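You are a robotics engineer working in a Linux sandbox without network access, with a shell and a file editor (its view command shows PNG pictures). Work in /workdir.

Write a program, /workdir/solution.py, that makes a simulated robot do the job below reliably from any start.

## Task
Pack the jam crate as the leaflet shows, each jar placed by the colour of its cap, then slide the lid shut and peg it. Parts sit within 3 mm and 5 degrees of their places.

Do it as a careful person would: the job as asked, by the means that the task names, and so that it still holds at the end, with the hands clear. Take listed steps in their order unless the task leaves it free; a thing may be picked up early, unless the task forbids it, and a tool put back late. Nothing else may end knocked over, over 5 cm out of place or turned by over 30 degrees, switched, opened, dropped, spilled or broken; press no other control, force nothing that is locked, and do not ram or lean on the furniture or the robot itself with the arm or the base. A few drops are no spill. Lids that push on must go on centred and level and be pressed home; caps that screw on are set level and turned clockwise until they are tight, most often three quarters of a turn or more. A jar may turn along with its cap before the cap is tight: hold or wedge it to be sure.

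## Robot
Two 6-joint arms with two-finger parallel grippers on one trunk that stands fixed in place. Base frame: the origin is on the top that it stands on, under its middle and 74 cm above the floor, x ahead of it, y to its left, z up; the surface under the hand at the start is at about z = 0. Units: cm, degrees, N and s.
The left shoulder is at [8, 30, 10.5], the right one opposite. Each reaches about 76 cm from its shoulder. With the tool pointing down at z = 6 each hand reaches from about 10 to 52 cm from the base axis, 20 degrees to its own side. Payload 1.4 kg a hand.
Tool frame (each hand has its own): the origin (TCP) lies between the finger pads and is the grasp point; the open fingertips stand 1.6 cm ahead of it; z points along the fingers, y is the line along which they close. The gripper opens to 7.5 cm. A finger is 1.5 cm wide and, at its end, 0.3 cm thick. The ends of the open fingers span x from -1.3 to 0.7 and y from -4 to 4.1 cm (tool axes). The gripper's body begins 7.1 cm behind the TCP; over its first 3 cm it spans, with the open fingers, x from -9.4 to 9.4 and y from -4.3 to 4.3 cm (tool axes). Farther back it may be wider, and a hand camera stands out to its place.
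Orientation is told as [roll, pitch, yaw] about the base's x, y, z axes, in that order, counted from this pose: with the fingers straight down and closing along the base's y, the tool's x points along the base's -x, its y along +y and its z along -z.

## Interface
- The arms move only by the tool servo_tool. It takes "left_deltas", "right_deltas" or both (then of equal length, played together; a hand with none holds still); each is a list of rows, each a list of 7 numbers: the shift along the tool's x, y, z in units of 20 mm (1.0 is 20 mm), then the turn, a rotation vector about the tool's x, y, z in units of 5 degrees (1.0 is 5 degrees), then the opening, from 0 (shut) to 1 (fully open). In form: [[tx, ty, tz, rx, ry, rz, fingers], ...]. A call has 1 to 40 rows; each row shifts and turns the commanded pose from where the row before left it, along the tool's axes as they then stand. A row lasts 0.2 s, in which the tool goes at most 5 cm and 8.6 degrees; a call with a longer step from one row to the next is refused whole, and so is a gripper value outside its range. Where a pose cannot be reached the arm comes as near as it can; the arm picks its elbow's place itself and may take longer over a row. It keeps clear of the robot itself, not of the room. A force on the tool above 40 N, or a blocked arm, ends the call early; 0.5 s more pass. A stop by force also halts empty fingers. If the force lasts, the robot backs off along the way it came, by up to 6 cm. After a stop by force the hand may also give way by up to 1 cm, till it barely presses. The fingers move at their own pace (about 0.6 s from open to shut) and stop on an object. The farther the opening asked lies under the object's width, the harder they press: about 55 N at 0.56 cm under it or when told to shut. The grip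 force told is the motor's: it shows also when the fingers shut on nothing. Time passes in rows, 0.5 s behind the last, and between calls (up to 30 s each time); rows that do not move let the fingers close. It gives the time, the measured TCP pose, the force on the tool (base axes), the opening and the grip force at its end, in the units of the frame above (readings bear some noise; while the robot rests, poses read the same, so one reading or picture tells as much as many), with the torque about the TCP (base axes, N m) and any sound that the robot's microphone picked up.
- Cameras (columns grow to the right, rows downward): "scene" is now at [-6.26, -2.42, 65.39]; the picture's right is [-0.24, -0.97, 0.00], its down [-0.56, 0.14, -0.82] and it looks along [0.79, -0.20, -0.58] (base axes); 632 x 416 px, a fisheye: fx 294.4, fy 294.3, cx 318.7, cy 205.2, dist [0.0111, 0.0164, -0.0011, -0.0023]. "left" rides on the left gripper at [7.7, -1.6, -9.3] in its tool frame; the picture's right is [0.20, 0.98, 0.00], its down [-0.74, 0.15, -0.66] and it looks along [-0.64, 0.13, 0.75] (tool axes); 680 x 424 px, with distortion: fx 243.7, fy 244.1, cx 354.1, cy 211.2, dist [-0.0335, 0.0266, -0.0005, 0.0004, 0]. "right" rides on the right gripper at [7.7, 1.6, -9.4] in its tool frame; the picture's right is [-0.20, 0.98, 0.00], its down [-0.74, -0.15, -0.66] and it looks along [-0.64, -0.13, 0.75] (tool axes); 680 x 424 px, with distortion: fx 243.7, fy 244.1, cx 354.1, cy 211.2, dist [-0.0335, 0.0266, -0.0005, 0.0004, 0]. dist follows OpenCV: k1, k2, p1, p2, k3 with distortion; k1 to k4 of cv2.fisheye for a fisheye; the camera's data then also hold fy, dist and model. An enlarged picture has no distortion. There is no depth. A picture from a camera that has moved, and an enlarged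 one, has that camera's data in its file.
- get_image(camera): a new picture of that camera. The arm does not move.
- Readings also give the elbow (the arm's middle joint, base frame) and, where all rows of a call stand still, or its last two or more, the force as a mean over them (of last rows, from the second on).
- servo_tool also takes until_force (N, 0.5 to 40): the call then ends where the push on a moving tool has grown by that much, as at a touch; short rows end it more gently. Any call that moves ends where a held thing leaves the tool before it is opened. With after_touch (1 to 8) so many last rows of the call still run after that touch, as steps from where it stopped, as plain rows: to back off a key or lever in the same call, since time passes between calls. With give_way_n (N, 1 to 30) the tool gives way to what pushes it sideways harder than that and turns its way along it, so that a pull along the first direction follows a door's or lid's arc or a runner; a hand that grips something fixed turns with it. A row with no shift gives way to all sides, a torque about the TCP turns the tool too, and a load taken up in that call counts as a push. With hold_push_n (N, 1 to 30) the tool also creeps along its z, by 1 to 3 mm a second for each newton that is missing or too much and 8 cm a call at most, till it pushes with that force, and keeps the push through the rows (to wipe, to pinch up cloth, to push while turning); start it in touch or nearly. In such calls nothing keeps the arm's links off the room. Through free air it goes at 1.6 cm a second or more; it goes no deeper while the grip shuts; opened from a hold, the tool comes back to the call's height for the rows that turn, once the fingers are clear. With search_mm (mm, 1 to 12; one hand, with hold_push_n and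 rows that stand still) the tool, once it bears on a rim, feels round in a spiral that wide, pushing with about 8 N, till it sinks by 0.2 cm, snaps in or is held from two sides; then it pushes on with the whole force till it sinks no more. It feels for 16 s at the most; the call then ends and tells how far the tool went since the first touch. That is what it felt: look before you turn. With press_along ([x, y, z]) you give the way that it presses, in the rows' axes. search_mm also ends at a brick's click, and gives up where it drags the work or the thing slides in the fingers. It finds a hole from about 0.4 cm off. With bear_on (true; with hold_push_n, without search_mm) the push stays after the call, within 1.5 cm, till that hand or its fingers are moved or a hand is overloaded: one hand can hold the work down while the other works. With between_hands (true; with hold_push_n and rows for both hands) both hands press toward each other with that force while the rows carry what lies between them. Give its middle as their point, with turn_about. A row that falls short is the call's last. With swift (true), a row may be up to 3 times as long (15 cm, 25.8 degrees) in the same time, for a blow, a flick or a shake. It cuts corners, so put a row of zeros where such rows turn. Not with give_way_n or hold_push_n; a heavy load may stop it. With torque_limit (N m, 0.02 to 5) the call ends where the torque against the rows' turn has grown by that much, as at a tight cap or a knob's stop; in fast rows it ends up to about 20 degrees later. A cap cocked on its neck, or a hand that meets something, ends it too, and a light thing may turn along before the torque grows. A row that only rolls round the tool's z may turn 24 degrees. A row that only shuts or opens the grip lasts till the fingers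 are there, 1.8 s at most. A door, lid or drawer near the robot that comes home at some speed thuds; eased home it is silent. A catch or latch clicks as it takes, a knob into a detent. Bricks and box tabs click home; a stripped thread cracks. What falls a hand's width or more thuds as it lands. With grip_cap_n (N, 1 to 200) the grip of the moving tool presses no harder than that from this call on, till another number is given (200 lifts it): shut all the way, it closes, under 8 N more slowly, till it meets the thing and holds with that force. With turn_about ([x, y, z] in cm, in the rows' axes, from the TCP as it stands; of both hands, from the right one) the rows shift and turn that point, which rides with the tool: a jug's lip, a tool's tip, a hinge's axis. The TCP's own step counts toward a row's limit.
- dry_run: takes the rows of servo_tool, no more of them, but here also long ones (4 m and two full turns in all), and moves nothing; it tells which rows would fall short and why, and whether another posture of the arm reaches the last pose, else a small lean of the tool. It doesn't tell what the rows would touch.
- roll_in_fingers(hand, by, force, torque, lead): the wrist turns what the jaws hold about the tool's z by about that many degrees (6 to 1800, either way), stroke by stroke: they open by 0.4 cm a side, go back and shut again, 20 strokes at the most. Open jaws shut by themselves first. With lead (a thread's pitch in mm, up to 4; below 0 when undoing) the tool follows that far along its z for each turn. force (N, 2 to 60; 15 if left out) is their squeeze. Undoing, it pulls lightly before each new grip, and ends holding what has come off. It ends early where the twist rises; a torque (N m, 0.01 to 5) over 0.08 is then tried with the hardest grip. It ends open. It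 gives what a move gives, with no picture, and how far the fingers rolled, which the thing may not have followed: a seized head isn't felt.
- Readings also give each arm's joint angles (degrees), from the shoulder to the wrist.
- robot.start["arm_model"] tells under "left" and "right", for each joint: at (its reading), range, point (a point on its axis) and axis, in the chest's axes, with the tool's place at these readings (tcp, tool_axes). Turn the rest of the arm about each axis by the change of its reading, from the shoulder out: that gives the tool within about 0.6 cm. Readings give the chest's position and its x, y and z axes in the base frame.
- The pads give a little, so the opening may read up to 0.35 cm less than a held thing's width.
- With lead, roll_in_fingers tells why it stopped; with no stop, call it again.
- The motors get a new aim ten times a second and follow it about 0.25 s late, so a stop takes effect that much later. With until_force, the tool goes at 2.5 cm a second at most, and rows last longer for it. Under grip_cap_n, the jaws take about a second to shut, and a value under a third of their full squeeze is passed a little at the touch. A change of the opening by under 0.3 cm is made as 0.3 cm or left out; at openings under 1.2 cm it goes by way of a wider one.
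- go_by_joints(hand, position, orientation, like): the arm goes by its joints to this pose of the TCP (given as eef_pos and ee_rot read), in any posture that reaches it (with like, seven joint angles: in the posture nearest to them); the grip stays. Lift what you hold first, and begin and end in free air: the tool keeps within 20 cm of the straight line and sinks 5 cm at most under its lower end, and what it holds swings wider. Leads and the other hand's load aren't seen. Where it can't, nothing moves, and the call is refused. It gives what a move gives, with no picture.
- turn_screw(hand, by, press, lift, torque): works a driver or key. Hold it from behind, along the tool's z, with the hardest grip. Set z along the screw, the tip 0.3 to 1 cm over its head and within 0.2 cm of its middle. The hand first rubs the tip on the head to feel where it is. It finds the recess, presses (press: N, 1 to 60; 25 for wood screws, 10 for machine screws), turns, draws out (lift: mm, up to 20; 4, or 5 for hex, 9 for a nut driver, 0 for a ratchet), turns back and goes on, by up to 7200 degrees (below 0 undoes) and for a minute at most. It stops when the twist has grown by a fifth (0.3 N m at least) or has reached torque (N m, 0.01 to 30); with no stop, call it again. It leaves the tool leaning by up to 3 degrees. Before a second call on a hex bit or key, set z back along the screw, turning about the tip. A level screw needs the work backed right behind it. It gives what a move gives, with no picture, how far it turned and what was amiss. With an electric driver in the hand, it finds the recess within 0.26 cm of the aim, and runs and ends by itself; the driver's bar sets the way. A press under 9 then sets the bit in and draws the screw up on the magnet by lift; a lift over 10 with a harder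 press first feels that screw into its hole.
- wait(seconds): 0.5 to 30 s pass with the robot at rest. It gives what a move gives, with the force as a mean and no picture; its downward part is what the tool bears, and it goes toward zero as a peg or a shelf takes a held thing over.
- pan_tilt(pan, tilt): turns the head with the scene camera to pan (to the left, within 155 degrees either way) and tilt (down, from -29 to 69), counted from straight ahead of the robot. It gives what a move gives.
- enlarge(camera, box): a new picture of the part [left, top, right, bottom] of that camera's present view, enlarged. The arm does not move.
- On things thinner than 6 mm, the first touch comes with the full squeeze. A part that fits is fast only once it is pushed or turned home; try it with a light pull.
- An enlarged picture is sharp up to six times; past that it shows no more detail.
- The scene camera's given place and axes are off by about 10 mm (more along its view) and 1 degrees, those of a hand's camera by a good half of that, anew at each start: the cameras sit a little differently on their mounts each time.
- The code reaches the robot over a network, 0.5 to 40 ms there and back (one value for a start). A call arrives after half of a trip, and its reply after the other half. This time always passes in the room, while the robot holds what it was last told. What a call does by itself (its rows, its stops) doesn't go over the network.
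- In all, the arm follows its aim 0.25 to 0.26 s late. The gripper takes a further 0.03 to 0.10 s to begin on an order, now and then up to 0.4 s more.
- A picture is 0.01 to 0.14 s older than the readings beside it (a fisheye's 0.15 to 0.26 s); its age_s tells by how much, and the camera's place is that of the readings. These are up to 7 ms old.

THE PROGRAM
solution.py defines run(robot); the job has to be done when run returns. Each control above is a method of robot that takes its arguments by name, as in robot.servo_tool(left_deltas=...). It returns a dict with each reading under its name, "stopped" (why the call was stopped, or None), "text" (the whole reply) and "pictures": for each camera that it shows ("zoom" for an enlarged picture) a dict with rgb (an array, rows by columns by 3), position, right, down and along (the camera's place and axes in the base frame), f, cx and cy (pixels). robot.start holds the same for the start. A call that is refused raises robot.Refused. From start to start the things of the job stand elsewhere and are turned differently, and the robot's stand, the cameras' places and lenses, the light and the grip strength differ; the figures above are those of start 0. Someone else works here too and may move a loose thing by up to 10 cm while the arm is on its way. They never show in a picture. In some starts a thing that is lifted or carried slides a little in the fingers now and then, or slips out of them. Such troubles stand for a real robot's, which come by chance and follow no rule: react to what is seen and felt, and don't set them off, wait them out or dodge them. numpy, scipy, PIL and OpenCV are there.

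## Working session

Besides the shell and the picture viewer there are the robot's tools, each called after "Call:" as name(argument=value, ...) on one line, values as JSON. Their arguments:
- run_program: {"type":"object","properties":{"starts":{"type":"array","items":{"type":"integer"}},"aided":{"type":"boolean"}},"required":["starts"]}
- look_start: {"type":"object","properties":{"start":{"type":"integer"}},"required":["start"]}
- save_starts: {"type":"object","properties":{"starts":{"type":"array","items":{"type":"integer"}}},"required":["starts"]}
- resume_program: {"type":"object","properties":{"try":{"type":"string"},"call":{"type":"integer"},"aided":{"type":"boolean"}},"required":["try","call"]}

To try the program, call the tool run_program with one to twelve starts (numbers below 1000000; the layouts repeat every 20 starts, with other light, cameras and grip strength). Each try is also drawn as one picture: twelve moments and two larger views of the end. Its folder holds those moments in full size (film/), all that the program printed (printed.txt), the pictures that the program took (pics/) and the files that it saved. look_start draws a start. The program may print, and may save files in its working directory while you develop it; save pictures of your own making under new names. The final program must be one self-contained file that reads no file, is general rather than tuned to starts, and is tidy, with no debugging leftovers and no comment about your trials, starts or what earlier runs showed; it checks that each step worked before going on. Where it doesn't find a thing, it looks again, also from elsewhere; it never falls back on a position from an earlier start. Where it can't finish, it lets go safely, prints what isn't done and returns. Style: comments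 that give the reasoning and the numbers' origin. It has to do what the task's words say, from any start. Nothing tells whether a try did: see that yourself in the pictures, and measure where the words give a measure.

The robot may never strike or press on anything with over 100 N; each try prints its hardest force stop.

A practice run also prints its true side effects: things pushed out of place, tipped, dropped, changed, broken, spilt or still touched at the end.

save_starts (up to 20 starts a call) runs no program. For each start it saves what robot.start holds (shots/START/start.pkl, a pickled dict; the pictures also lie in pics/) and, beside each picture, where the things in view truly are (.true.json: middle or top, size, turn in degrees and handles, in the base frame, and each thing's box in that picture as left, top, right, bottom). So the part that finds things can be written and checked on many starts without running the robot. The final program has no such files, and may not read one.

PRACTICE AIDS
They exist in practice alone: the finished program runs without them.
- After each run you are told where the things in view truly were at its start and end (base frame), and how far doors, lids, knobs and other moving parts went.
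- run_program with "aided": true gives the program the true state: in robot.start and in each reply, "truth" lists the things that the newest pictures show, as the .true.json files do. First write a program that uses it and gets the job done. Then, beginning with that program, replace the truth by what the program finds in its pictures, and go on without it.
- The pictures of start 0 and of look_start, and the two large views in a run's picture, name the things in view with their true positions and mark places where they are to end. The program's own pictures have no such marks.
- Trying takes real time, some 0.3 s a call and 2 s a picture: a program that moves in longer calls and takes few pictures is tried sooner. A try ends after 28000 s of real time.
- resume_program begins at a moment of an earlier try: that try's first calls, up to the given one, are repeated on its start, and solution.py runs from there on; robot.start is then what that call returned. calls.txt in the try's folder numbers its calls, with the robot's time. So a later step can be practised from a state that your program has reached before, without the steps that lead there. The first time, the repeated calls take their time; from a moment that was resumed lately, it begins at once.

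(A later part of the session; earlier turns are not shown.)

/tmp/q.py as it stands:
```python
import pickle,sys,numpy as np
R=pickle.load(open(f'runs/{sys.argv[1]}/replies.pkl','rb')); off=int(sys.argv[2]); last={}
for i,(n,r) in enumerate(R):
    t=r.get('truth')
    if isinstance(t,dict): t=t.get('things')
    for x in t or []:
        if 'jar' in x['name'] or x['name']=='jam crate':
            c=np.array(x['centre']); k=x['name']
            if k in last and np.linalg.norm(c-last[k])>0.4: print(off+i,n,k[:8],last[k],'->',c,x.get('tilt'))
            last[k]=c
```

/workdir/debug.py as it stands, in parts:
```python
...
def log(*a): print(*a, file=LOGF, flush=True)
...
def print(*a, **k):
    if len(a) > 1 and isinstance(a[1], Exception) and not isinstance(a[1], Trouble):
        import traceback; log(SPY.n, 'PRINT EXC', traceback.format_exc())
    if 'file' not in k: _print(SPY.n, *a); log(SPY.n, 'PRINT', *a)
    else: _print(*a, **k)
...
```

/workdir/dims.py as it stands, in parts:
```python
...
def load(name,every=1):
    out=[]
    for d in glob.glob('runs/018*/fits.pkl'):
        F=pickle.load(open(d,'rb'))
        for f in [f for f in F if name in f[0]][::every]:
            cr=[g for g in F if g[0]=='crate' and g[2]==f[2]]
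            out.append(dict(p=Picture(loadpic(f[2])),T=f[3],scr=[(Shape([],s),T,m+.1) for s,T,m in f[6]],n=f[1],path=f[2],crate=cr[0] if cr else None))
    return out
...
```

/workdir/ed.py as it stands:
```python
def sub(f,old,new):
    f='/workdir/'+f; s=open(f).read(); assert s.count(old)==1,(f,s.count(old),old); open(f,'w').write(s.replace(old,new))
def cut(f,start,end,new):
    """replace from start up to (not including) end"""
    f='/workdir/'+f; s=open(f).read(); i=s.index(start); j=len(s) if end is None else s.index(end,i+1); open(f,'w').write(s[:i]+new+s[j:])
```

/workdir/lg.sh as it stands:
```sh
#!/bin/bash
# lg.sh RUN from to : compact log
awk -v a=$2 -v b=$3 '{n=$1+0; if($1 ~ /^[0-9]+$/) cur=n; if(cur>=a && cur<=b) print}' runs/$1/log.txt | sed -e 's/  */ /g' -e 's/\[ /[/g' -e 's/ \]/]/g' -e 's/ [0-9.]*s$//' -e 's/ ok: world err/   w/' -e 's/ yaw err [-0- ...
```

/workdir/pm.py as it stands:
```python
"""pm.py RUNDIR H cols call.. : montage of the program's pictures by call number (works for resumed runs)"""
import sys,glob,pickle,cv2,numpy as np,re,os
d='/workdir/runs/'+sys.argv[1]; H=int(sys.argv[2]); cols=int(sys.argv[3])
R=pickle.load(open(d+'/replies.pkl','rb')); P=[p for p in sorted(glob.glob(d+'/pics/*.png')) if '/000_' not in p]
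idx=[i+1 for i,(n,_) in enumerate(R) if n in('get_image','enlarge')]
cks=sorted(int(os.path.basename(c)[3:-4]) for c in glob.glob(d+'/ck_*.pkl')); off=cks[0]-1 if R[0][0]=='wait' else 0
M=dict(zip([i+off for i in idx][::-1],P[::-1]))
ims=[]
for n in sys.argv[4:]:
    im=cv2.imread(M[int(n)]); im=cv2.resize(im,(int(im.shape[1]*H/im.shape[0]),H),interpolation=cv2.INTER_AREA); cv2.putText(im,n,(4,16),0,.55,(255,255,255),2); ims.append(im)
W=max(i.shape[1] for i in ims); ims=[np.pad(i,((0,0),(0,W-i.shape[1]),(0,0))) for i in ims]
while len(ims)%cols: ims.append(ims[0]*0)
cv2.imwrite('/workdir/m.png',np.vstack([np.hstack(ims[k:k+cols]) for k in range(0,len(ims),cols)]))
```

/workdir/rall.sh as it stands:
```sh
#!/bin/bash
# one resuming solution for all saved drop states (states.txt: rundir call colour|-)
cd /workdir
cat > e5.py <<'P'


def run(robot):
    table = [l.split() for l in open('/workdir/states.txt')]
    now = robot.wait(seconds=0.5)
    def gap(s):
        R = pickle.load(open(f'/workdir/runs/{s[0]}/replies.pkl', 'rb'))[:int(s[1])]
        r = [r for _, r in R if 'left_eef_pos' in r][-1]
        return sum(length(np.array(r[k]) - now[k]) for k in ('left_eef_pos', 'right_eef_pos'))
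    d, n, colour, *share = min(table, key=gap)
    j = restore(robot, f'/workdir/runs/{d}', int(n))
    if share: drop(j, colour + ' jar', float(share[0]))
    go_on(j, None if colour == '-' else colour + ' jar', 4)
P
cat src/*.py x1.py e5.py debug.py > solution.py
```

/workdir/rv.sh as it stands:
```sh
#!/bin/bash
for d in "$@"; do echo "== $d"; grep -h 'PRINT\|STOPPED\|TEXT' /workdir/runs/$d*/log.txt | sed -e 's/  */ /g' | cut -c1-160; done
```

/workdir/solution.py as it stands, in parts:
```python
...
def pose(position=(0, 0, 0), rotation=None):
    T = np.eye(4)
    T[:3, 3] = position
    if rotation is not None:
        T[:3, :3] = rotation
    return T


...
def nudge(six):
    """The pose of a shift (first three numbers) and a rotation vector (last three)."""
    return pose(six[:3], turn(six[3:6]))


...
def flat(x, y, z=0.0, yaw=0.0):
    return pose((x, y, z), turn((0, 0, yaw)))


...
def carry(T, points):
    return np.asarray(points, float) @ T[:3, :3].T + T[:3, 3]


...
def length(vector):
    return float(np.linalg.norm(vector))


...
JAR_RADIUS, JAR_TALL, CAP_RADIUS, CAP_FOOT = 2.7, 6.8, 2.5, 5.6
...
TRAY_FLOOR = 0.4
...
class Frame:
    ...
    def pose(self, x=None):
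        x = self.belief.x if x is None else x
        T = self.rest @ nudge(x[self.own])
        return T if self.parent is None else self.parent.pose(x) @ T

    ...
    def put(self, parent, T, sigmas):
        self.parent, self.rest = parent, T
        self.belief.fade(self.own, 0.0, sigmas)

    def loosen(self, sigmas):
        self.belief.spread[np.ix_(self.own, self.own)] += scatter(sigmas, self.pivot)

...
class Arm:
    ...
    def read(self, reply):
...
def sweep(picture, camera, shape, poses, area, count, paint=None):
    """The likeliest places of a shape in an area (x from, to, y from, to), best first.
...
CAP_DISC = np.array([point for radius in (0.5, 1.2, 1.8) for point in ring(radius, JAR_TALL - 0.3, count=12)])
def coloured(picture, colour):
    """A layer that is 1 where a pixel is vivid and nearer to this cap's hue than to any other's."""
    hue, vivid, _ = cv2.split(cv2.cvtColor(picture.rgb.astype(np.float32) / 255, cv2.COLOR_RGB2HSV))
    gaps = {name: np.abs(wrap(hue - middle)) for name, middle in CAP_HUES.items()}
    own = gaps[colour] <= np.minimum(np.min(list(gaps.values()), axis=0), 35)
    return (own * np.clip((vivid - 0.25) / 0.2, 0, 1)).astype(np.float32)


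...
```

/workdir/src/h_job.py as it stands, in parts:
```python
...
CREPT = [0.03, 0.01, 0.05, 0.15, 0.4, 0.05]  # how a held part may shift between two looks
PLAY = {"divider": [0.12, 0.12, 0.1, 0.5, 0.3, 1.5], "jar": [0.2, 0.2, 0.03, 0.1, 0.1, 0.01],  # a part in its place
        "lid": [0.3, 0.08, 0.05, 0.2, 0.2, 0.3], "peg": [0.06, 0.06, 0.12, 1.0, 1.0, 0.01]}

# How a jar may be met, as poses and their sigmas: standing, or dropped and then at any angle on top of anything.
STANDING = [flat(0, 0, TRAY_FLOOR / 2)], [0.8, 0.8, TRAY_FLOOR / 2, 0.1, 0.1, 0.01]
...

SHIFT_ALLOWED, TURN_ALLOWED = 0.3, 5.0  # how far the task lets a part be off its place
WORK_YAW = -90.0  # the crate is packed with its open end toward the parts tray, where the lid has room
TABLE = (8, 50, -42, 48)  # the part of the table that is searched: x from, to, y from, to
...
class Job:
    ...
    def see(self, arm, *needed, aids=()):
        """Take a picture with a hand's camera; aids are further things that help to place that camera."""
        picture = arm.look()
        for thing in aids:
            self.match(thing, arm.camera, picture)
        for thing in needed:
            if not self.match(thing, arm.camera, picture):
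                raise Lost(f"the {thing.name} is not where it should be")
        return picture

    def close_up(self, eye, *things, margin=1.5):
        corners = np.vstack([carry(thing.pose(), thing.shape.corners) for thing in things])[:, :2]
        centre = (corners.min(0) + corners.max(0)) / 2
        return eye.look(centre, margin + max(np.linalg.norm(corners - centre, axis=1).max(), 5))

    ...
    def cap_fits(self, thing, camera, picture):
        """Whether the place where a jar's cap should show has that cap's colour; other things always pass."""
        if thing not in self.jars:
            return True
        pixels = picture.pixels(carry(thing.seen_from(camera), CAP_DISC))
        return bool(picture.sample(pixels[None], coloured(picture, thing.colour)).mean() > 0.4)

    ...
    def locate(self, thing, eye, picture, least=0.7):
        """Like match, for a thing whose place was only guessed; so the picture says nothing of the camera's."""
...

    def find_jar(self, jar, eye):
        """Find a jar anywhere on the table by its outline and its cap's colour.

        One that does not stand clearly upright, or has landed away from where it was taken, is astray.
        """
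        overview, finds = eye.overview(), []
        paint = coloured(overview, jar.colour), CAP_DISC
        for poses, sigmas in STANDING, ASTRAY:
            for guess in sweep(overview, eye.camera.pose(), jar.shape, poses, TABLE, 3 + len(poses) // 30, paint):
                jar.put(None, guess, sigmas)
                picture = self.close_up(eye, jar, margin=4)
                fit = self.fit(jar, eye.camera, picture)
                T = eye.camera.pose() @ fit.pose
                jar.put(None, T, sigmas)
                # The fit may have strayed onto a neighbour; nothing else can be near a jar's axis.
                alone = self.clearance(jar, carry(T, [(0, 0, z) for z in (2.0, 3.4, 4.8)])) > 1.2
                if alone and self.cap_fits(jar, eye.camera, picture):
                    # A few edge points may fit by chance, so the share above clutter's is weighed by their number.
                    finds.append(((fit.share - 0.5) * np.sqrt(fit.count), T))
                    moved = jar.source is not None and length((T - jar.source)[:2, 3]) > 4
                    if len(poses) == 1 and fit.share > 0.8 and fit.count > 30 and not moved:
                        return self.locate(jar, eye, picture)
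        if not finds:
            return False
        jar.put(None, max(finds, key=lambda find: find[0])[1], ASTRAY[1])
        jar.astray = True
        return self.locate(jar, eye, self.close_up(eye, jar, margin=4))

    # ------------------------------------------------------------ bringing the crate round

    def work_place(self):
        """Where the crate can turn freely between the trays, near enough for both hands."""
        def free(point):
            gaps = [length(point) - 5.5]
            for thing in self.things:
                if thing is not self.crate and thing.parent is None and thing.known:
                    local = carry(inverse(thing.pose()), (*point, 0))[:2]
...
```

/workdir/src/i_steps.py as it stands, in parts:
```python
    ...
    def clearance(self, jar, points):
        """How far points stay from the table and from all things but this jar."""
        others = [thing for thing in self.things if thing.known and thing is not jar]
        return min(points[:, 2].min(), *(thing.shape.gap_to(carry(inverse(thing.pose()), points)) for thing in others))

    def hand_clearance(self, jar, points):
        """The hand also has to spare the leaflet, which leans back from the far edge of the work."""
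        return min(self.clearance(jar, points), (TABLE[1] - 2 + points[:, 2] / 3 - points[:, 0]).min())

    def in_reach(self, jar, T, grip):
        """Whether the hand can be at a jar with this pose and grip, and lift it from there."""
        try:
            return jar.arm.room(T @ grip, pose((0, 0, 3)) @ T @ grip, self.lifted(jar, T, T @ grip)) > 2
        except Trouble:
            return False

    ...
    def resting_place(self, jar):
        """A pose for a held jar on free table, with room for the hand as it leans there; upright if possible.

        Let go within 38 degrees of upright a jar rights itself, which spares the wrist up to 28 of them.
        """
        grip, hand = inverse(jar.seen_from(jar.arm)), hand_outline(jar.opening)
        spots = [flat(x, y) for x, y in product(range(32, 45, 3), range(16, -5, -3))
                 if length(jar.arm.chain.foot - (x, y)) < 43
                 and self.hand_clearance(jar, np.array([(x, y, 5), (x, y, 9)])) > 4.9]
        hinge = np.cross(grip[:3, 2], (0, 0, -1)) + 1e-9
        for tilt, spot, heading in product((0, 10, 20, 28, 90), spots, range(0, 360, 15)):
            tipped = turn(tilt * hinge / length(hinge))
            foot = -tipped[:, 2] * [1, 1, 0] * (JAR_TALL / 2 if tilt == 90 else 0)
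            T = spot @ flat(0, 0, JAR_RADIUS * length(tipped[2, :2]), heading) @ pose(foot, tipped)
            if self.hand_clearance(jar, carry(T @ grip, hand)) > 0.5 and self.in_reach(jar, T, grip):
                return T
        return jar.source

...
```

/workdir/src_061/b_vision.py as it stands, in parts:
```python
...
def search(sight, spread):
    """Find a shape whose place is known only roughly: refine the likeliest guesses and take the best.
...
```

```bash
cd /workdir && cat > /tmp/p.py <<'P'
import sys; sys.path.insert(0,'/workdir')
from ed import *
sub('src/h_job.py','''                # The fit may have strayed onto a neighbour; nothing else can be near a jar's axis.
                alone = self.clearance(jar, carry(T, [(0, 0, z) for z in (2.0, 3.4, 4.8)])) > 1.2
                if alone and self.cap_fits(jar, eye.camera, picture):''','''                # A jar neither shares its room with other things nor floats: its axis is about a radius from them.
                gap = self.clearance(jar, carry(T, [(0, 0, z) for z in (2.0, 3.4, 4.8)]))
                if abs(gap - JAR_RADIUS) < 1.5 and self.cap_fits(jar, eye.camera, picture):''')
sub('src/h_job.py','''        for thing in needed:
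            if not self.match''','''        for thing in needed:
            if thing in self.jars and thing.astray:
                thing.loosen(ROCKED)
            if not self.match''')
sub('src/h_job.py','''PLAY = {''','''ROCKED = [0.12, 0.12, 0.12, 1.5, 1.5, 0]  # how a fallen jar may settle between two looks
PLAY = {''')
sub('src/i_steps.py','''            if self.hand_clearance(jar, carry(T @ grip, hand)) > 0.5 and self.in_reach(jar, T, grip):
                return T''','''            # A jar that lies behind the crate shows its cap to the head only if it lies across the view.
            if abs(T[0, 2]) < 0.5 and self.hand_clearance(jar, carry(T @ grip, hand)) > 0.5 and self.in_reach(jar, T, grip):
                return T''')
P
python3 /tmp/p.py; ./rall.sh;  python3 -c "import ast;ast.parse(open('solution.py').read())"
```

```text
(no output)
```

Call:
resume_program(try="026_start0", call=510, aided=true)

```text
start 0: the program ran to its end; ended at 1467 s after 339 calls; force stops 0; side effects: none; picture: runs/070_start0/film.png
truly, at the start (base frame, cm): jam crate middle [37.3, 1.9, 4.5], turned -94.0 degrees; long divider middle [44.0, -25.0, 3.0], turned -90.0 degrees; short divider middle [38.5, -18.2, 3.0], turned -90.0 degrees; short divider middle [38.5, -31.8, 3.0], turned -90.0 degrees; strawberry jam jar middle [31.2, 21.9, 3.8], turned -123.0 degrees; quince jam jar middle [39.7, 31.0, 3.8], turned -109.0 degrees; plum jam jar middle [22.4, 21.7, 3.8], turned -95.0 degrees; gooseberry jam jar middle [40.0, 22.2, 3.8], turned -81.0 degrees; apricot jam jar middle [22.1, 30.5, 3.8], turned -67.0 degrees; blueberry jam jar middle [30.9, 30.7, 3.8], turned -53.0 degrees; sliding lid middle [28.0, -22.8, 3.0], turned -90.0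 degrees; lid peg middle [27.5, -35.8, 2.3], turned -90.0 degrees; green tray middle [33.5, -25.0, 1.1], turned -90.0 degrees; green tray middle [31.1, 26.3, 0.8], turned -88.0 degrees; yellow t-shirt middle [43.7, 53.6, 3.4], its own corners (two of the hem, then the upper outer ends) [[43.7, 46.7, 0.2], [43.7, 52.4, 0.1], [53.0, 56.5, 0.1], [35.5, 47.7, 0.5]], the middle of its top edge [44.2, 62.7, 0.2], 21% lying open; jam crate leaflet middle [59.2, 8.4, 13.3], turned -88.0 degrees
truly, at the end (base frame, cm): jam crate middle [23.0, 3.0, 4.5], turned -90.0 degrees; long divider middle [23.0, 3.1, 3.2], turned -90.0 degrees; short divider middle [23.0, 6.2, 3.2], turned -177.0 degrees; short divider middle [23.0, 0.1, 3.2], turned -2.0 degrees; strawberry jam jar middle [26.0, 9.3, 4.0], turned 41.0 degrees; quince jam jar middle [26.0, 3.1, 4.0], turned -109.0 degrees; plum jam jar middle [26.0, -2.9, 4.0], turned -96.0 degrees; gooseberry jam jar middle [20.0, 9.2, 4.0], turned -10.0 degrees; blueberry jam jar middle [19.9, -2.7, 4.0], turned -44.0 degrees; sliding lid middle [28.0, -22.8, 3.0], turned -90.0 degrees; lid peg middle [27.5, -35.8, 2.3], turned -90.0 degrees; green tray middle [33.5, -25.0, 1.1], turned -90.0 degrees
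```

Call:
resume_program(try="026_start7", call=204, aided=true)

```text
start 7: the program ran to its end; ended at 486 s after 109 calls; force stops 0; side effects: none; picture: runs/071_start7/film.png
truly, at the start (base frame, cm): jam crate middle [37.4, 3.0, 4.5], turned -89.0 degrees; long divider middle [43.8, -25.8, 3.0], turned -90.0 degrees; short divider middle [38.3, -19.1, 3.0], turned -90.0 degrees; short divider middle [38.4, -32.7, 3.0], turned -90.0 degrees; strawberry jam jar middle [33.0, 21.6, 3.8], turned -125.0 degrees; quince jam jar middle [41.8, 30.4, 3.8], turned -111.0 degrees; plum jam jar middle [24.2, 21.6, 3.8], turned -97.0 degrees; gooseberry jam jar middle [41.8, 21.6, 3.8], turned -83.0 degrees; apricot jam jar middle [24.2, 30.4, 3.8], turned -69.0 degrees; blueberry jam jar middle [33.0, 30.4, 3.8], turned -55.0 degrees; sliding lid middle [27.8, -23.7, 3.0], turned -90.0 degrees; lid peg middle [27.4, -36.8, 2.3], turned -90.0 degrees; green tray middle [33.0, 26.0, 0.8], turned -90.0 degrees; green tray middle [33.3, -25.9, 1.1], turned -90.0 degrees; yellow t-shirt middle [43.7, 53.6, 3.4], its own corners (two of the hem, then the upper outer ends) [[43.7, 46.7, 0.2], [43.7, 52.4, 0.1], [53.0, 56.5, 0.1], [35.5, 47.7, 0.5]], the middle of its top edge [44.2, 62.7, 0.2], 21% lying open; jam crate leaflet middle [59.1, 5.0, 13.3], turned -90.0 degrees
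truly, at the end (base frame, cm): jam crate middle [24.2, 2.5, 4.5], turned -89.0 degrees; long divider middle [24.2, 2.5, 3.2], turned -89.0 degrees; short divider middle [24.1, 5.6, 3.2], turned -179.0 degrees; short divider middle [24.2, -0.5, 3.2], turned 2.0 degrees; strawberry jam jar middle [27.1, 8.6, 4.0], turned 101.0 degrees; quince jam jar middle [41.8, 30.4, 3.8], turned -111.0 degrees; plum jam jar middle [27.2, -3.2, 4.0], turned 130.0 degrees; gooseberry jam jar middle [42.0, 22.3, 3.8], turned -83.0 degrees; apricot jam jar middle [24.2, 30.5, 3.8], turned -68.0 degrees; blueberry jam jar middle [33.2, 30.6, 3.8], turned -56.0 degrees; sliding lid middle [27.8, -23.7, 3.0], turned -90.0 degrees; lid peg middle [27.4, -36.8, 2.3], turned -90.0 degrees; green tray middle [33.3, -25.9, 1.1], turned -90.0 degrees; jam crate leaflet middle [59.1, 5.0, 13.3], turned -90.0 degrees; green tray middle [33.0, 26.0, 0.8], turned -90.0 degrees
```

```bash
cd /workdir && ./rv.sh 070 071
```

```text
== 070
554 PRINT state True False [[ 0.97 -0.01 0.25]
559 PRINT Trouble Lost('the orange jar is not where it should be')
582 PRINT state True False [[-0.98 -0.02 0.19]
587 PRINT grip: jar [19.89 30.64 3.55] [-0.98 -0.02 0.18] lean -80 open 7.0 tool z [-0.35 -0.01 -0.94] clear 1.15
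598 PRINT stand at [36.7 12.95 2.7 ] tilt 90 heading -30 in hand [0.81 0.02 2.75] lean -80
691 PRINT Trouble Lost('the orange jar is not where it should be')
754 PRINT state True False [[ 0.07 -0.99 -0.15]
759 PRINT Trouble Lost('the orange jar is not where it should be')
842 PRINT state True False [[ 0.89 -0.02 0.46]
847 PRINT grip: jar [ 15.19 -25.56 5.19] [ 0.89 -0.01 0.46] lean -80 open 6.6 tool z [ 0.28 -0.25 -0.92] clear 2.75
848 TEXT ['left hand out of reach, approached as far as the arm can: row 3 (row 3: the arm would meet the other arm; short by 0.3 cm and 2.0 degrees)']
848 PRINT Trouble Trouble('the left arm stopped: out of reach')
== 071
232 PRINT state True False [[-0.07 1. 0.06]
237 PRINT grip: jar [29.14 25.47 3.08] [-0.05 1. 0.05] lean -70 open 7.0 tool z [ 0.01 -0.3 -0.95] clear 1.04
247 PRINT stand at [38. 7. 1.27] tilt 28 heading 75 in hand [0.95 0.01 3.13] lean -70
312 PRINT done
```

```bash
cd /workdir && python3 /tmp/q.py 070_start0 510 | grep apric | cut -c1-110; ./lg.sh 070_start0 598 606 | cut -c1-140 | grep -v ' w \['; python3 pm.py 070_start0 420 1 610 || python3 pm.py 070_start0 420 1 611
```

```text
596 servo_tool apricot  [20.2 31.   3.6] -> [20.7 31.   5.8] 80
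597 servo_tool apricot  [20.7 31.   5.8] -> [20.4 30.9 13.1] 97
599 servo_tool apricot  [20.4 30.9 13.1] -> [35.2 10.7 13.4] 91
600 servo_tool apricot  [35.2 10.7 13.4] -> [35.2 10.6  3.2] 91
 598 fit orange jar share 0.87 n 158 odd 0.2 shift [0.01 -0.02 0.05 0.06 0.28 -0.08]
598 PRINT stand at [36.7 12.95 2.7] tilt 90 heading -30 in hand [0.81 0.02 2.75] lean -80
 598 t=887 > put_back orange jar
 600 go left [35.31 10.57 3.51] miss [-0.09 0.06 -0.05] [0.37 -0.13 0.09] F [0.2 0.6 -0.2] gap 5.25
 603 go left [35.13 10.76 5.8] miss [-0.06 0.1 -0.29] [0.17 0.48 0.14] F [-4.1 0.9 -3.3] gap 6.96
 604 go left [35.07 10.86 16.] miss [0.02 0. -0.09] [-0.06 0.35 -0.17] F [0.3 -1.3 -2.9] gap 6.96
 604 t=903 > survey
 605 t=907 > seek crate 
 606 fit crate share 0.98 n 963 odd 0.5 shift [0.03 -0. 0.01 0.04 -0.09 0.02]
 606 t=907 > seek lid 
```

View /workdir/m.png

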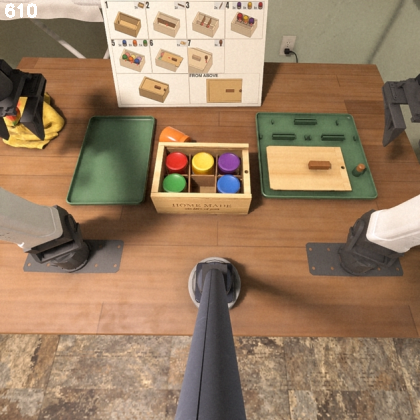

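```bash
cd /workdir && cat > /tmp/e.py <<'P'
import glob,re,numpy as np
T,F=[],[]
for d in sorted(glob.glob('/workdir/runs/0[3-7]*')):
    if int(d.split('/')[-1][:3])<38: continue
    L=open(d+'/log.txt').read().split('\n'); run=0; cur=None
    for i,l in enumerate(L):
        if '> seek' in l or '> peer' in l: run=0
        m=re.search(r'fit (\w+) jar +share ([\d.]+) n +(\d+)',l)
        if m:
            run+=1
            if run>8 and 'ok: world err' in L[i+1] and not any(' go ' in x for x in L[i-8:i]):
                e=np.array(re.search(r'\[(.*?)\]',L[i+1]).group(1).split(),float); v=round((float(m.group(2))-.5)*int(m.group(3))**.5,1)
                (T if np.linalg.norm(e)<2.8 else F).append(v)
        if '> grasp' in l or '> fit_part' in l: run=-999
print('true',sorted(T)); print('false',sorted(F))
P
python3 /tmp/e.py
```

```text
true [2.6, 2.9, 3.8, 3.8, 3.8, 3.9, 4.0, 4.1, 4.3, 4.3, 4.4, 4.4, 4.4, 4.5, 4.6, 4.7, 4.7, 4.7, 4.8, 4.8, 4.8, 4.8, 4.8, 4.8, 4.9, 4.9, 5.1, 5.3, 5.4, 5.6, 5.9, 6.6, 6.7, 6.7, 7.0, 7.0]
false [1.2, 1.4, 1.6, 1.6, 1.9, 2.0, 2.4, 2.5, 2.6, 2.8, 2.9, 2.9, 3.0, 3.1, 4.3, 6.5, 6.7, 6.8]
```

```bash
cd /workdir && cat > /tmp/p.py <<'P'
import sys; sys.path.insert(0,'/workdir')
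from ed import *
cut('src/h_job.py','    def find_jar(self, jar, eye):','    # ------------------------------------------------------------ bringing the crate round','''    def jar_guesses(self, jar, eye):
        """Likely poses of a jar, by its outline and its cap's colour, with their sigmas; standing ones come first."""
        overview = eye.overview()
        paint = coloured(overview, jar.colour), CAP_DISC
        for poses, sigmas, count in ([STANDS], STANDING, 3), (TUMBLES, ASTRAY, 12):
            for guess in sweep(overview, eye.camera.pose(), jar.shape, poses, TABLE, count, paint):
                yield guess, sigmas
        if jar.source is not None:
            yield jar.source, ASTRAY

    def find_jar(self, jar, eye):
        """Find a jar anywhere on the table. One that leans, or has landed away from where it was taken, is astray.

        A fit's evidence is its share above clutter's, weighed by the number of its points; chance gives up to 3.
        """
        most, best = 3.4, None
        for guess, sigmas in self.jar_guesses(jar, eye):
            jar.put(None, guess, sigmas)
            picture = self.close_up(eye, jar, margin=4)
            fit = self.fit(jar, eye.camera, picture)
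            T, evidence = eye.camera.pose() @ fit.pose, (fit.share - 0.5) * np.sqrt(fit.count)
            jar.put(None, T, sigmas)
            # A jar neither shares its room with other things nor floats: its axis is about a radius from them.
            gap = self.clearance(jar, carry(T, [(0, 0, z) for z in (2.0, 3.4, 4.8)]))
            if evidence > most and abs(gap - JAR_RADIUS) < 1.5 and self.cap_fits(jar, eye.camera, picture):
                most, best = evidence, T
                moved = jar.source is not None and length((T - jar.source)[:2, 3]) > 4
                jar.astray = bool(moved or T[2, 2] < np.cos(np.radians(5)))
                if sigmas is STANDING and fit.share > 0.78 and not moved:
                    break
        if best is None:
            return False
        jar.put(None, *((best, ASTRAY) if jar.astray else (flat(*best[:2, 3]) @ STANDS, STANDING)))
        return self.locate(jar, eye, self.close_up(eye, jar, margin=4))

''')
cut('src/h_job.py','# How a jar may be met,','SHIFT_ALLOWED','''# How a jar may be met, as poses and their sigmas: on the table or its tray, or dropped at any angle onto anything.
STANDS, STANDING = flat(0, 0, TRAY_FLOOR / 2), [0.8, 0.8, TRAY_FLOOR / 2, 0.1, 0.1, 0.01]
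TUMBLES = [flat(0, 0, z, yaw) @ nudge((0, 0, 0, 0, tilt, 0)) @ pose((0, 0, -JAR_TALL / 2))
           for z in (3.8, 6.8, 9.8) for tilt in (0, 20, 40, 65, 90) for yaw in range(0, 360, 15 if tilt else 360)]
ASTRAY = [1.2, 1.2, 1.2, 9, 9, 0.01]

''')
P
python3 /tmp/p.py; ./rall.sh;  python3 -c "import ast;ast.parse(open('solution.py').read())"; grep -h -A7 '> seek .* jar' runs/037*/log.txt | grep -B1 'ok: world\|^--' | grep 'fit .* jar' | awk '$1<40{print ($6-0.5)*sqrt($8), $6, $8}' | sort -n | head -8; grep -h 'fit .* jar' runs/037*/log.txt | awk '$1<32{printf "%.1f(%s) ", ($6-0.5)*sqrt($8), $6}' | tr ' ' '\n' | sort -n | head -30 | tr '\n' ' '
```

```text
6.1(0.85) 6.1(0.86) 6.2(0.85) 6.2(0.87) 6.4(0.86) 6.4(0.86) 6.4(0.87) 6.5(0.87) 6.5(0.87) 6.5(0.88) 6.5(0.89) 6.6(0.87) 6.6(0.88) 6.6(0.88) 6.6(0.88) 6.6(0.88) 6.6(0.88) 6.6(0.89) 6.7(0.88) 6.7(0.88) 6.7(0.88) 6.7(0.89) 6.7(0.89) 6.7(0.90) 6.8(0.88) 6.8(0.89) 6.8(0.89) 6.8(0.89) 6.8(0.89) 6.8(0.89) 
```

Call:
resume_program(try="026_start0", call=510, aided=true)

```text
start 0: the program ran to its end; ended at 1037 s after 182 calls; force stops 0; side effects: none; picture: runs/072_start0/film.png
truly, at the start (base frame, cm): jam crate middle [37.3, 1.9, 4.5], turned -94.0 degrees; long divider middle [44.0, -25.0, 3.0], turned -90.0 degrees; short divider middle [38.5, -18.2, 3.0], turned -90.0 degrees; short divider middle [38.5, -31.8, 3.0], turned -90.0 degrees; strawberry jam jar middle [31.2, 21.9, 3.8], turned -123.0 degrees; quince jam jar middle [39.7, 31.0, 3.8], turned -109.0 degrees; plum jam jar middle [22.4, 21.7, 3.8], turned -95.0 degrees; gooseberry jam jar middle [40.0, 22.2, 3.8], turned -81.0 degrees; apricot jam jar middle [22.1, 30.5, 3.8], turned -67.0 degrees; blueberry jam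 jar middle [30.9, 30.7, 3.8], turned -53.0 degrees; sliding lid middle [28.0, -22.8, 3.0], turned -90.0 degrees; lid peg middle [27.5, -35.8, 2.3], turned -90.0 degrees; green tray middle [33.5, -25.0, 1.1], turned -90.0 degrees; green tray middle [31.1, 26.3, 0.8], turned -88.0 degrees; yellow t-shirt middle [43.7, 53.6, 3.4], its own corners (two of the hem, then the upper outer ends) [[43.7, 46.7, 0.2], [43.7, 52.4, 0.1], [53.0, 56.5, 0.1], [35.5, 47.7, 0.5]], the middle of its top edge [44.2, 62.7, 0.2], 21% lying open; jam crate leaflet middle [59.2, 8.4, 13.3], turned -88.0 degrees
truly, at the end (base frame, cm): jam crate middle [22.9, 3.0, 4.5], turned -90.0 degrees; long divider middle [23.0, 3.1, 3.2], turned -90.0 degrees; short divider middle [23.0, 6.1, 3.2], turned 180.0 degrees; short divider middle [23.0, 0.0, 3.2], turned -1.0 degrees; strawberry jam jar middle [26.0, 9.3, 4.0], turned 41.0 degrees; quince jam jar middle [26.0, 3.1, 4.0], turned -109.0 degrees; plum jam jar middle [26.0, -2.9, 4.0], turned -96.0 degrees; gooseberry jam jar middle [20.0, 9.2, 4.0], turned -10.0 degrees; apricot jam jar middle [19.8, 3.0, 4.0], turned 50.0 degrees; blueberry jam jar middle [19.9, -3.1, 4.0], turned -44.0 degrees; sliding lid middle [28.0, -22.8, 3.0], turned -90.0 degrees; lid peg middle [27.5, -35.8, 2.3], turned -90.0 degrees; green tray middle [33.5, -25.0, 1.1], turned -90.0 degrees; green tray middle [31.1, 26.3, 0.8], turned -88.0 degrees; jam crate leaflet middle [59.2, 8.4, 13.3], turned -88.0 degrees
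```

Call:
resume_program(try="037_start103", call=253, aided=true)

```text
start 103: the program ran to its end; ended at 550 s after 109 calls; force stops 0; side effects: none; picture: runs/073_start103/film.png
truly, at the start (base frame, cm): jam crate middle [27.9, 1.6, 4.5], turned 176.0 degrees; long divider middle [44.2, -26.2, 3.0], turned -94.0 degrees; short divider middle [39.2, -19.0, 3.0], turned -94.0 degrees; short divider middle [38.2, -32.6, 3.0], turned -94.0 degrees; strawberry jam jar middle [31.9, 22.1, 3.8], turned -123.0 degrees; quince jam jar middle [40.3, 31.2, 3.8], turned -109.0 degrees; plum jam jar middle [23.1, 21.7, 3.8], turned -95.0 degrees; gooseberry jam jar middle [40.7, 22.5, 3.8], turned -81.0 degrees; apricot jam jar middle [22.7, 30.5, 3.8], turned -67.0 degrees; blueberry jam jar middle [31.5, 30.9, 3.8], turned -53.0 degrees; sliding lid middle [28.4, -22.8, 3.0], turned -94.0 degrees; lid peg middle [27.0, -35.7, 2.3], turned -94.0 degrees; green tray middle [31.7, 26.5, 0.8], turned -88.0 degrees; green tray middle [33.7, -25.4, 1.1], turned -94.0 degrees; yellow t-shirt middle [43.7, 53.6, 3.4], its own corners (two of the hem, then the upper outer ends) [[43.7, 46.7, 0.2], [43.7, 52.4, 0.1], [53.0, 56.5, 0.1], [35.5, 47.7, 0.5]], the middle of its top edge [44.2, 62.7, 0.2], 21% lying open; jam crate leaflet middle [59.5, 7.2, 13.3], turned -90.0 degrees
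truly, at the end (base frame, cm): jam crate middle [23.6, 3.1, 4.5], turned -92.0 degrees; long divider middle [23.5, 3.2, 3.2], turned -92.0 degrees; short divider middle [23.6, 6.3, 3.2], turned 178.0 degrees; short divider middle [23.5, 0.1, 3.2], turned 180.0 degrees; strawberry jam jar middle [26.7, 9.2, 4.0], turned 59.0 degrees; quince jam jar middle [40.3, 31.2, 3.8], turned -109.0 degrees; plum jam jar middle [26.6, -2.7, 4.0], turned -164.0 degrees; gooseberry jam jar middle [40.7, 22.5, 3.8], turned -81.0 degrees; apricot jam jar middle [22.7, 30.5, 3.8], turned -67.0 degrees; blueberry jam jar middle [31.5, 30.9, 3.8], turned -53.0 degrees; sliding lid middle [28.4, -22.8, 3.0], turned -94.0 degrees; lid peg middle [27.1, -35.7, 2.3], turned -94.0 degrees; green tray middle [33.8, -25.4, 1.1], turned -94.0 degrees; green tray middle [31.7, 26.5, 0.8], turned -88.0 degrees; jam crate leaflet middle [59.5, 7.2, 13.3], turned -90.0 degrees
```

```bash
cd /workdir && ./rv.sh 072 073
```

```text
== 072
575 PRINT state True False [[-0.98 -0.02 0.17]
580 PRINT grip: jar [19.68 30.78 3.67] [-0.98 -0.02 0.18] lean -90 open 7.0 tool z [-0.18 0. -0.98] clear 1.34
591 PRINT stand at [36.69 7.05 2.7 ] tilt 90 heading 30 in hand [0.78 0.01 2.93] lean -90
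625 PRINT grip: jar [35.92 9.9 2.81] [-0.5 0.87 0.01] lean -80 open 5.65 tool z [ 0.08 -0.14 -0.99] clear 0.3
639 PRINT stand at [35. 10. 0.92] tilt 20 heading 75 in hand [1.24 0. 5.75] lean -79
691 PRINT done
== 073
282 PRINT state True False [[ 0.01 -0.14 0.99]
287 PRINT grip: jar [24.76 16.69 4.96] [ 0.01 -0.15 0.99] lean 0 open 6.6 tool z [-0.01 0.15 -0.99] clear 0.75
297 PRINT stand at [38. 10. 0.] tilt 0 heading 0 in hand [ 0.13 -0.03 6.85] lean 2
361 PRINT done
```

```bash
cd /workdir; cp -r src src_073; cat mock.py; python3 - <<'P'
import sys; sys.path.insert(0,'/workdir')
import json,glob
for n in range(20):
    f=glob.glob(f'/workdir/shots/{n}/pics/*scene*.true.json') or glob.glob(f'/workdir/shots/{n}/*scene*.true.json')
    t=json.load(open(f[0])); t=t['things'] if isinstance(t,dict) else t
    print(n,[(x['name'][:9],x['centre'][:2],x['yaw']) for x in t if x['name'] in('jam crate','green tray','jam crate leaflet')])
P
```

```text
"""Kinematic smoke test: perfect arms, fits that confirm the belief. usage: mock.py layouts.."""
import sys,pickle,json,os,traceback,time
import numpy as np
src=open('/workdir/solution.py').read()
os.makedirs('/tmp/mock',exist_ok=True); os.chdir('/tmp/mock')
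G={}; exec(compile(src,'/workdir/solution.py','exec'),G); globals().update({k:v for k,v in G.items() if not k.startswith('__')})
def fake_search(sight,spread,**k):
    n=len(sight.samples(np.zeros(6))[0])
    return np.zeros(6),np.linalg.inv(np.linalg.inv(spread)+np.eye(6)*100),(1.0,2*n)
G['search']=fake_search
def fake_refine(sights,x,spread,*a,**k):
    x,c,s=fake_search(sights[0],spread); return x,c,(s,)
G['refine']=fake_refine
JAM=dict(red='strawberry',yellow='quince',purple='plum',green='gooseberry',orange='apricot',blue='blueberry')
G['coloured']=lambda picture,colour: colour
G['Job'].cap_fits=lambda *a: True
def fake_sweep(picture,camera,shape,poses,area,count,paint=None):
    ext=np.ptp(shape.corners,axis=0)
    if paint: return [flat(*t['centre'][:2],.4) for t in TR if JAM[paint[0]] in t['name']]
    t=min([t for t in TR if t.get('size') and 'divider' not in t['name']],key=lambda t:abs(np.array(t['size'][:2])-ext[:2]).sum())
    return [flat(*t['centre'][:2],0,t['yaw'])]
G['sweep']=fake_sweep
class Refused(Exception): pass
class Robot:
    Refused=Refused
    def __init__(s,n):
        s.start=pickle.load(open(f'/workdir/shots/{n}/start.pkl','rb')); s.ch={k:Chain(s.start,k) for k in ('left','right')}
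        s.q={k:c.rest.copy() for k,c in s.ch.items()}; s.T={k:c.tool for k,c in s.ch.items()}; s.gap=dict(left=7.5,right=7.5); s.t=0; s.calls=0; s.pics=0
        s.scene=json.load(open('/workdir/runs/009_start16/pics/008_scene.json')); s.scene['rgb']=np.zeros((416,632,3),np.uint8)
        s.zoom=json.load(open('/workdir/runs/009_start16/pics/009_zoom.json')); s.zoom['rgb']=np.zeros((632,632,3),np.uint8); s.low=99
    def reply(s):
        r=dict(stopped=None,text='',time=s.t); s.calls+=1
        for k in s.T:
            r[k+'_eef_pos']=s.T[k][:3,3].tolist(); r[k+'_ee_rot']=Rotation.from_matrix(s.T[k][:3,:3]@DOWN).as_euler('xyz',degrees=True).tolist()
            q=np.zeros(7); q[s.ch[k].real]=s.q[k]; r[k+'_joint angles']=q.tolist(); r[k+'_force']=[0,0,0]; r[k+'_finger_gap']=s.gap[k]; r[k+'_finger_force']=0
        return r
    def to(s,k,T):
        q=s.ch[k].solve(T,s.q[k]); assert q is not None and s.ch[k].room(q)>-.01,('reach',k,T[:3,3],q)
        s.q[k],s.T[k]=q,T
    def servo_tool(s,**kw):
        for k in s.T:
            rows=kw.get(k+'_deltas',[]); assert len(rows)<=40
            for r in rows:
                r=np.array(r); assert length(r[:3])*2<=5.001 and length(r[3:6])*5<=8.6,r
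                s.to(k,s.T[k]@nudge(np.r_[r[:3]*2,r[3:6]*5])); s.t+=.2
                w=0
                if G['JOB']:
                    J=G['JOB'][-1]; a=getattr(J,k); tcp=a.pose_at(s.q[k],J.belief.x)[:3,3]
                    if tcp[2]<8.5 and abs(carry(inverse(J.crate.pose()),tcp)[:2]-0).max()>6 and not J.long.fitted and length(tcp[:2]-J.crate.pose()[:2,3])<11: w=1.0
                    for p in J.kit+J.jars:
                        if p.rest is not None and (length((p.pose()@p.grip)[:3,3]-tcp)<(2.5 if 'jar' in p.name else 1.2) or p is a.held): w=p.width
                s.gap[k]=max(r[6]*7.5,w if s.gap[k]>=w-1e-6 else 0)
        s.t+=.5; return s.reply()
    def go_by_joints(s,hand,position,orientation,**k):
        s.to(hand,pose(position,Rotation.from_euler('xyz',orientation,degrees=True).as_matrix()@DOWN)); return s.reply()
    def pan_tilt(s,**k): return s.reply()
    def wait(s,seconds): s.t+=seconds; return s.reply()
    def get_image(s,camera): s.pics+=1; return dict(text='',pictures={camera:s.scene if camera=='scene' else s.start['pictures'][camera]})
    def enlarge(s,camera,box): s.pics+=1; return dict(text='',pictures={'zoom':s.zoom if camera=='scene' else s.start['pictures'][camera]})
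G['Fit'].accept=G['_Fit_accept']
_ai=Arm.__init__
def ai(self,*a): _ai(self,*a); self.lag[:]=0; self.lag_spread*=1e-6
Arm.__init__=ai
for n in map(int,sys.argv[1:]):
    TR=[]
    for f in ('scene','left','right'): TR+=[t for t in json.load(open(f'/workdir/shots/{n}/pics/000_{f}.true.json'))['things'] if not any(t['centre']==u['centre'] for u in TR)]
    G['JOB'].clear(); r=Robot(n); t=time.time()
    try: G['run'](r)
    except Exception: G['_print'](''.join(traceback.format_exc().splitlines(True)[-7:]))
    G['_print']('layout',n,'robot time',round(r.t),'calls',r.calls,'pics',r.pics,'cpu',round(time.time()-t))
0 [('jam crate', [37.3, 1.9], -94.0), ('green tra', [33.5, -25.0], -90.0), ('green tra', [31.1, 26.3], -88.0), ('jam crate', [59.2, 8.4], -88.0)]
1 [('jam crate', [33.5, 5.1], -164.0), ('green tra', [33.0, 26.0], -90.0), ('green tra', [33.5, -25.0], -90.0), ('jam crate', [59.8, 8.6], -89.0)]
2 [('jam crate', [34.4, 4.2], -179.0), ('green tra', [33.0, 26.0], -90.0), ('green tra', [33.5, -25.0], -90.0), ('jam crate', [59.0, 4.8], -90.0)]
3 [('jam crate', [27.9, 1.6], 176.0), ('green tra', [31.7, 26.5], -88.0), ('green tra', [33.7, -25.4], -94.0), ('jam crate', [59.5, 7.2], -90.0)]
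4 [('jam crate', [32.8, 0.9], 9.0), ('green tra', [33.5, 26.2], -92.0), ('green tra', [33.5, -25.0], -90.0), ('jam crate', [58.8, 5.5], -91.0)]
5 [('jam crate', [34.7, 3.5], -95.0), ('green tra', [34.4, 26.8], -85.0), ('green tra', [33.5, -25.0], -90.0), ('jam crate', [60.0, 6.0], -90.0)]
6 [('jam crate', [34.6, 0.9], 166.0), ('green tra', [33.0, 26.0], -90.0), ('green tra', [33.5, -25.0], -90.0), ('jam crate', [59.6, 7.8], -88.0)]
7 [('jam crate', [37.4, 3.0], -89.0), ('green tra', [33.0, 26.0], -90.0), ('green tra', [33.3, -25.9], -90.0), ('jam crate', [59.1, 5.0], -90.0)]
8 [('jam crate', [32.9, 0.8], -23.0), ('green tra', [32.1, 26.7], -90.0), ('green tra', [33.5, -25.0], -90.0), ('jam crate', [59.0, 8.7], -91.0)]
9 [('jam crate', [35.2, 5.4], -168.0), ('green tra', [32.9, 26.2], -90.0), ('green tra', [33.5, -25.0], -90.0), ('jam crate', [59.1, -0.3], -90.0)]
10 [('jam crate', [33.5, 3.5], -90.0), ('green tra', [33.0, 26.0], -90.0), ('green tra', [33.4, -23.3], -92.0), ('jam crate', [59.6, 6.6], -91.0)]
11 [('jam crate', [33.2, 3.3], -86.0), ('green tra', [33.9, 26.3], -86.0), ('green tra', [33.1, -23.7], -92.0), ('jam crate', [59.6, 5.3], -89.0)]
12 [('jam crate', [34.8, -1.9], -18.0), ('green tra', [33.6, -29.5], -91.0), ('green tra', [33.5, 21.1], -93.0), ('jam crate', [60.2, 0.5], -90.0)]
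13 [('jam crate', [33.8, 3.4], -91.0), ('green tra', [33.0, 26.0], -90.0), ('green tra', [33.4, -24.6], -96.0), ('jam crate', [60.0, 6.0], -90.0)]
14 [('jam crate', [34.4, 9.5], -178.0), ('green tra', [33.0, 31.0], -90.0), ('green tra', [33.1, -18.4], -93.0), ('jam crate', [58.9, 7.6], -89.0)]
15 [('jam crate', [32.7, 4.9], -19.0), ('green tra', [33.0, 26.0], -90.0), ('green tra', [33.4, -24.0], -93.0), ('jam crate', [60.0, 6.0], -90.0)]
16 [('jam crate', [33.0, 1.6], 85.0), ('green tra', [33.0, 26.0], -90.0), ('green tra', [33.5, -25.0], -90.0), ('jam crate', [59.1, 8.2], -89.0)]
17 [('jam crate', [33.7, 2.3], -99.0), ('green tra', [33.0, 26.0], -90.0), ('green tra', [33.5, -25.0], -90.0), ('jam crate', [58.2, 4.9], -90.0)]
18 [('jam crate', [23.5, -1.9], -178.0), ('green tra', [28.5, -30.0], -90.0), ('green tra', [28.0, 21.0], -90.0), ('jam crate', [54.8, 0.0], -89.0)]
19 [('jam crate', [28.3, 2.0], 177.0), ('green tra', [34.0, 26.1], -92.0), ('green tra', [33.5, -25.0], -90.0), ('jam crate', [60.0, -2.3], -91.0)]
```

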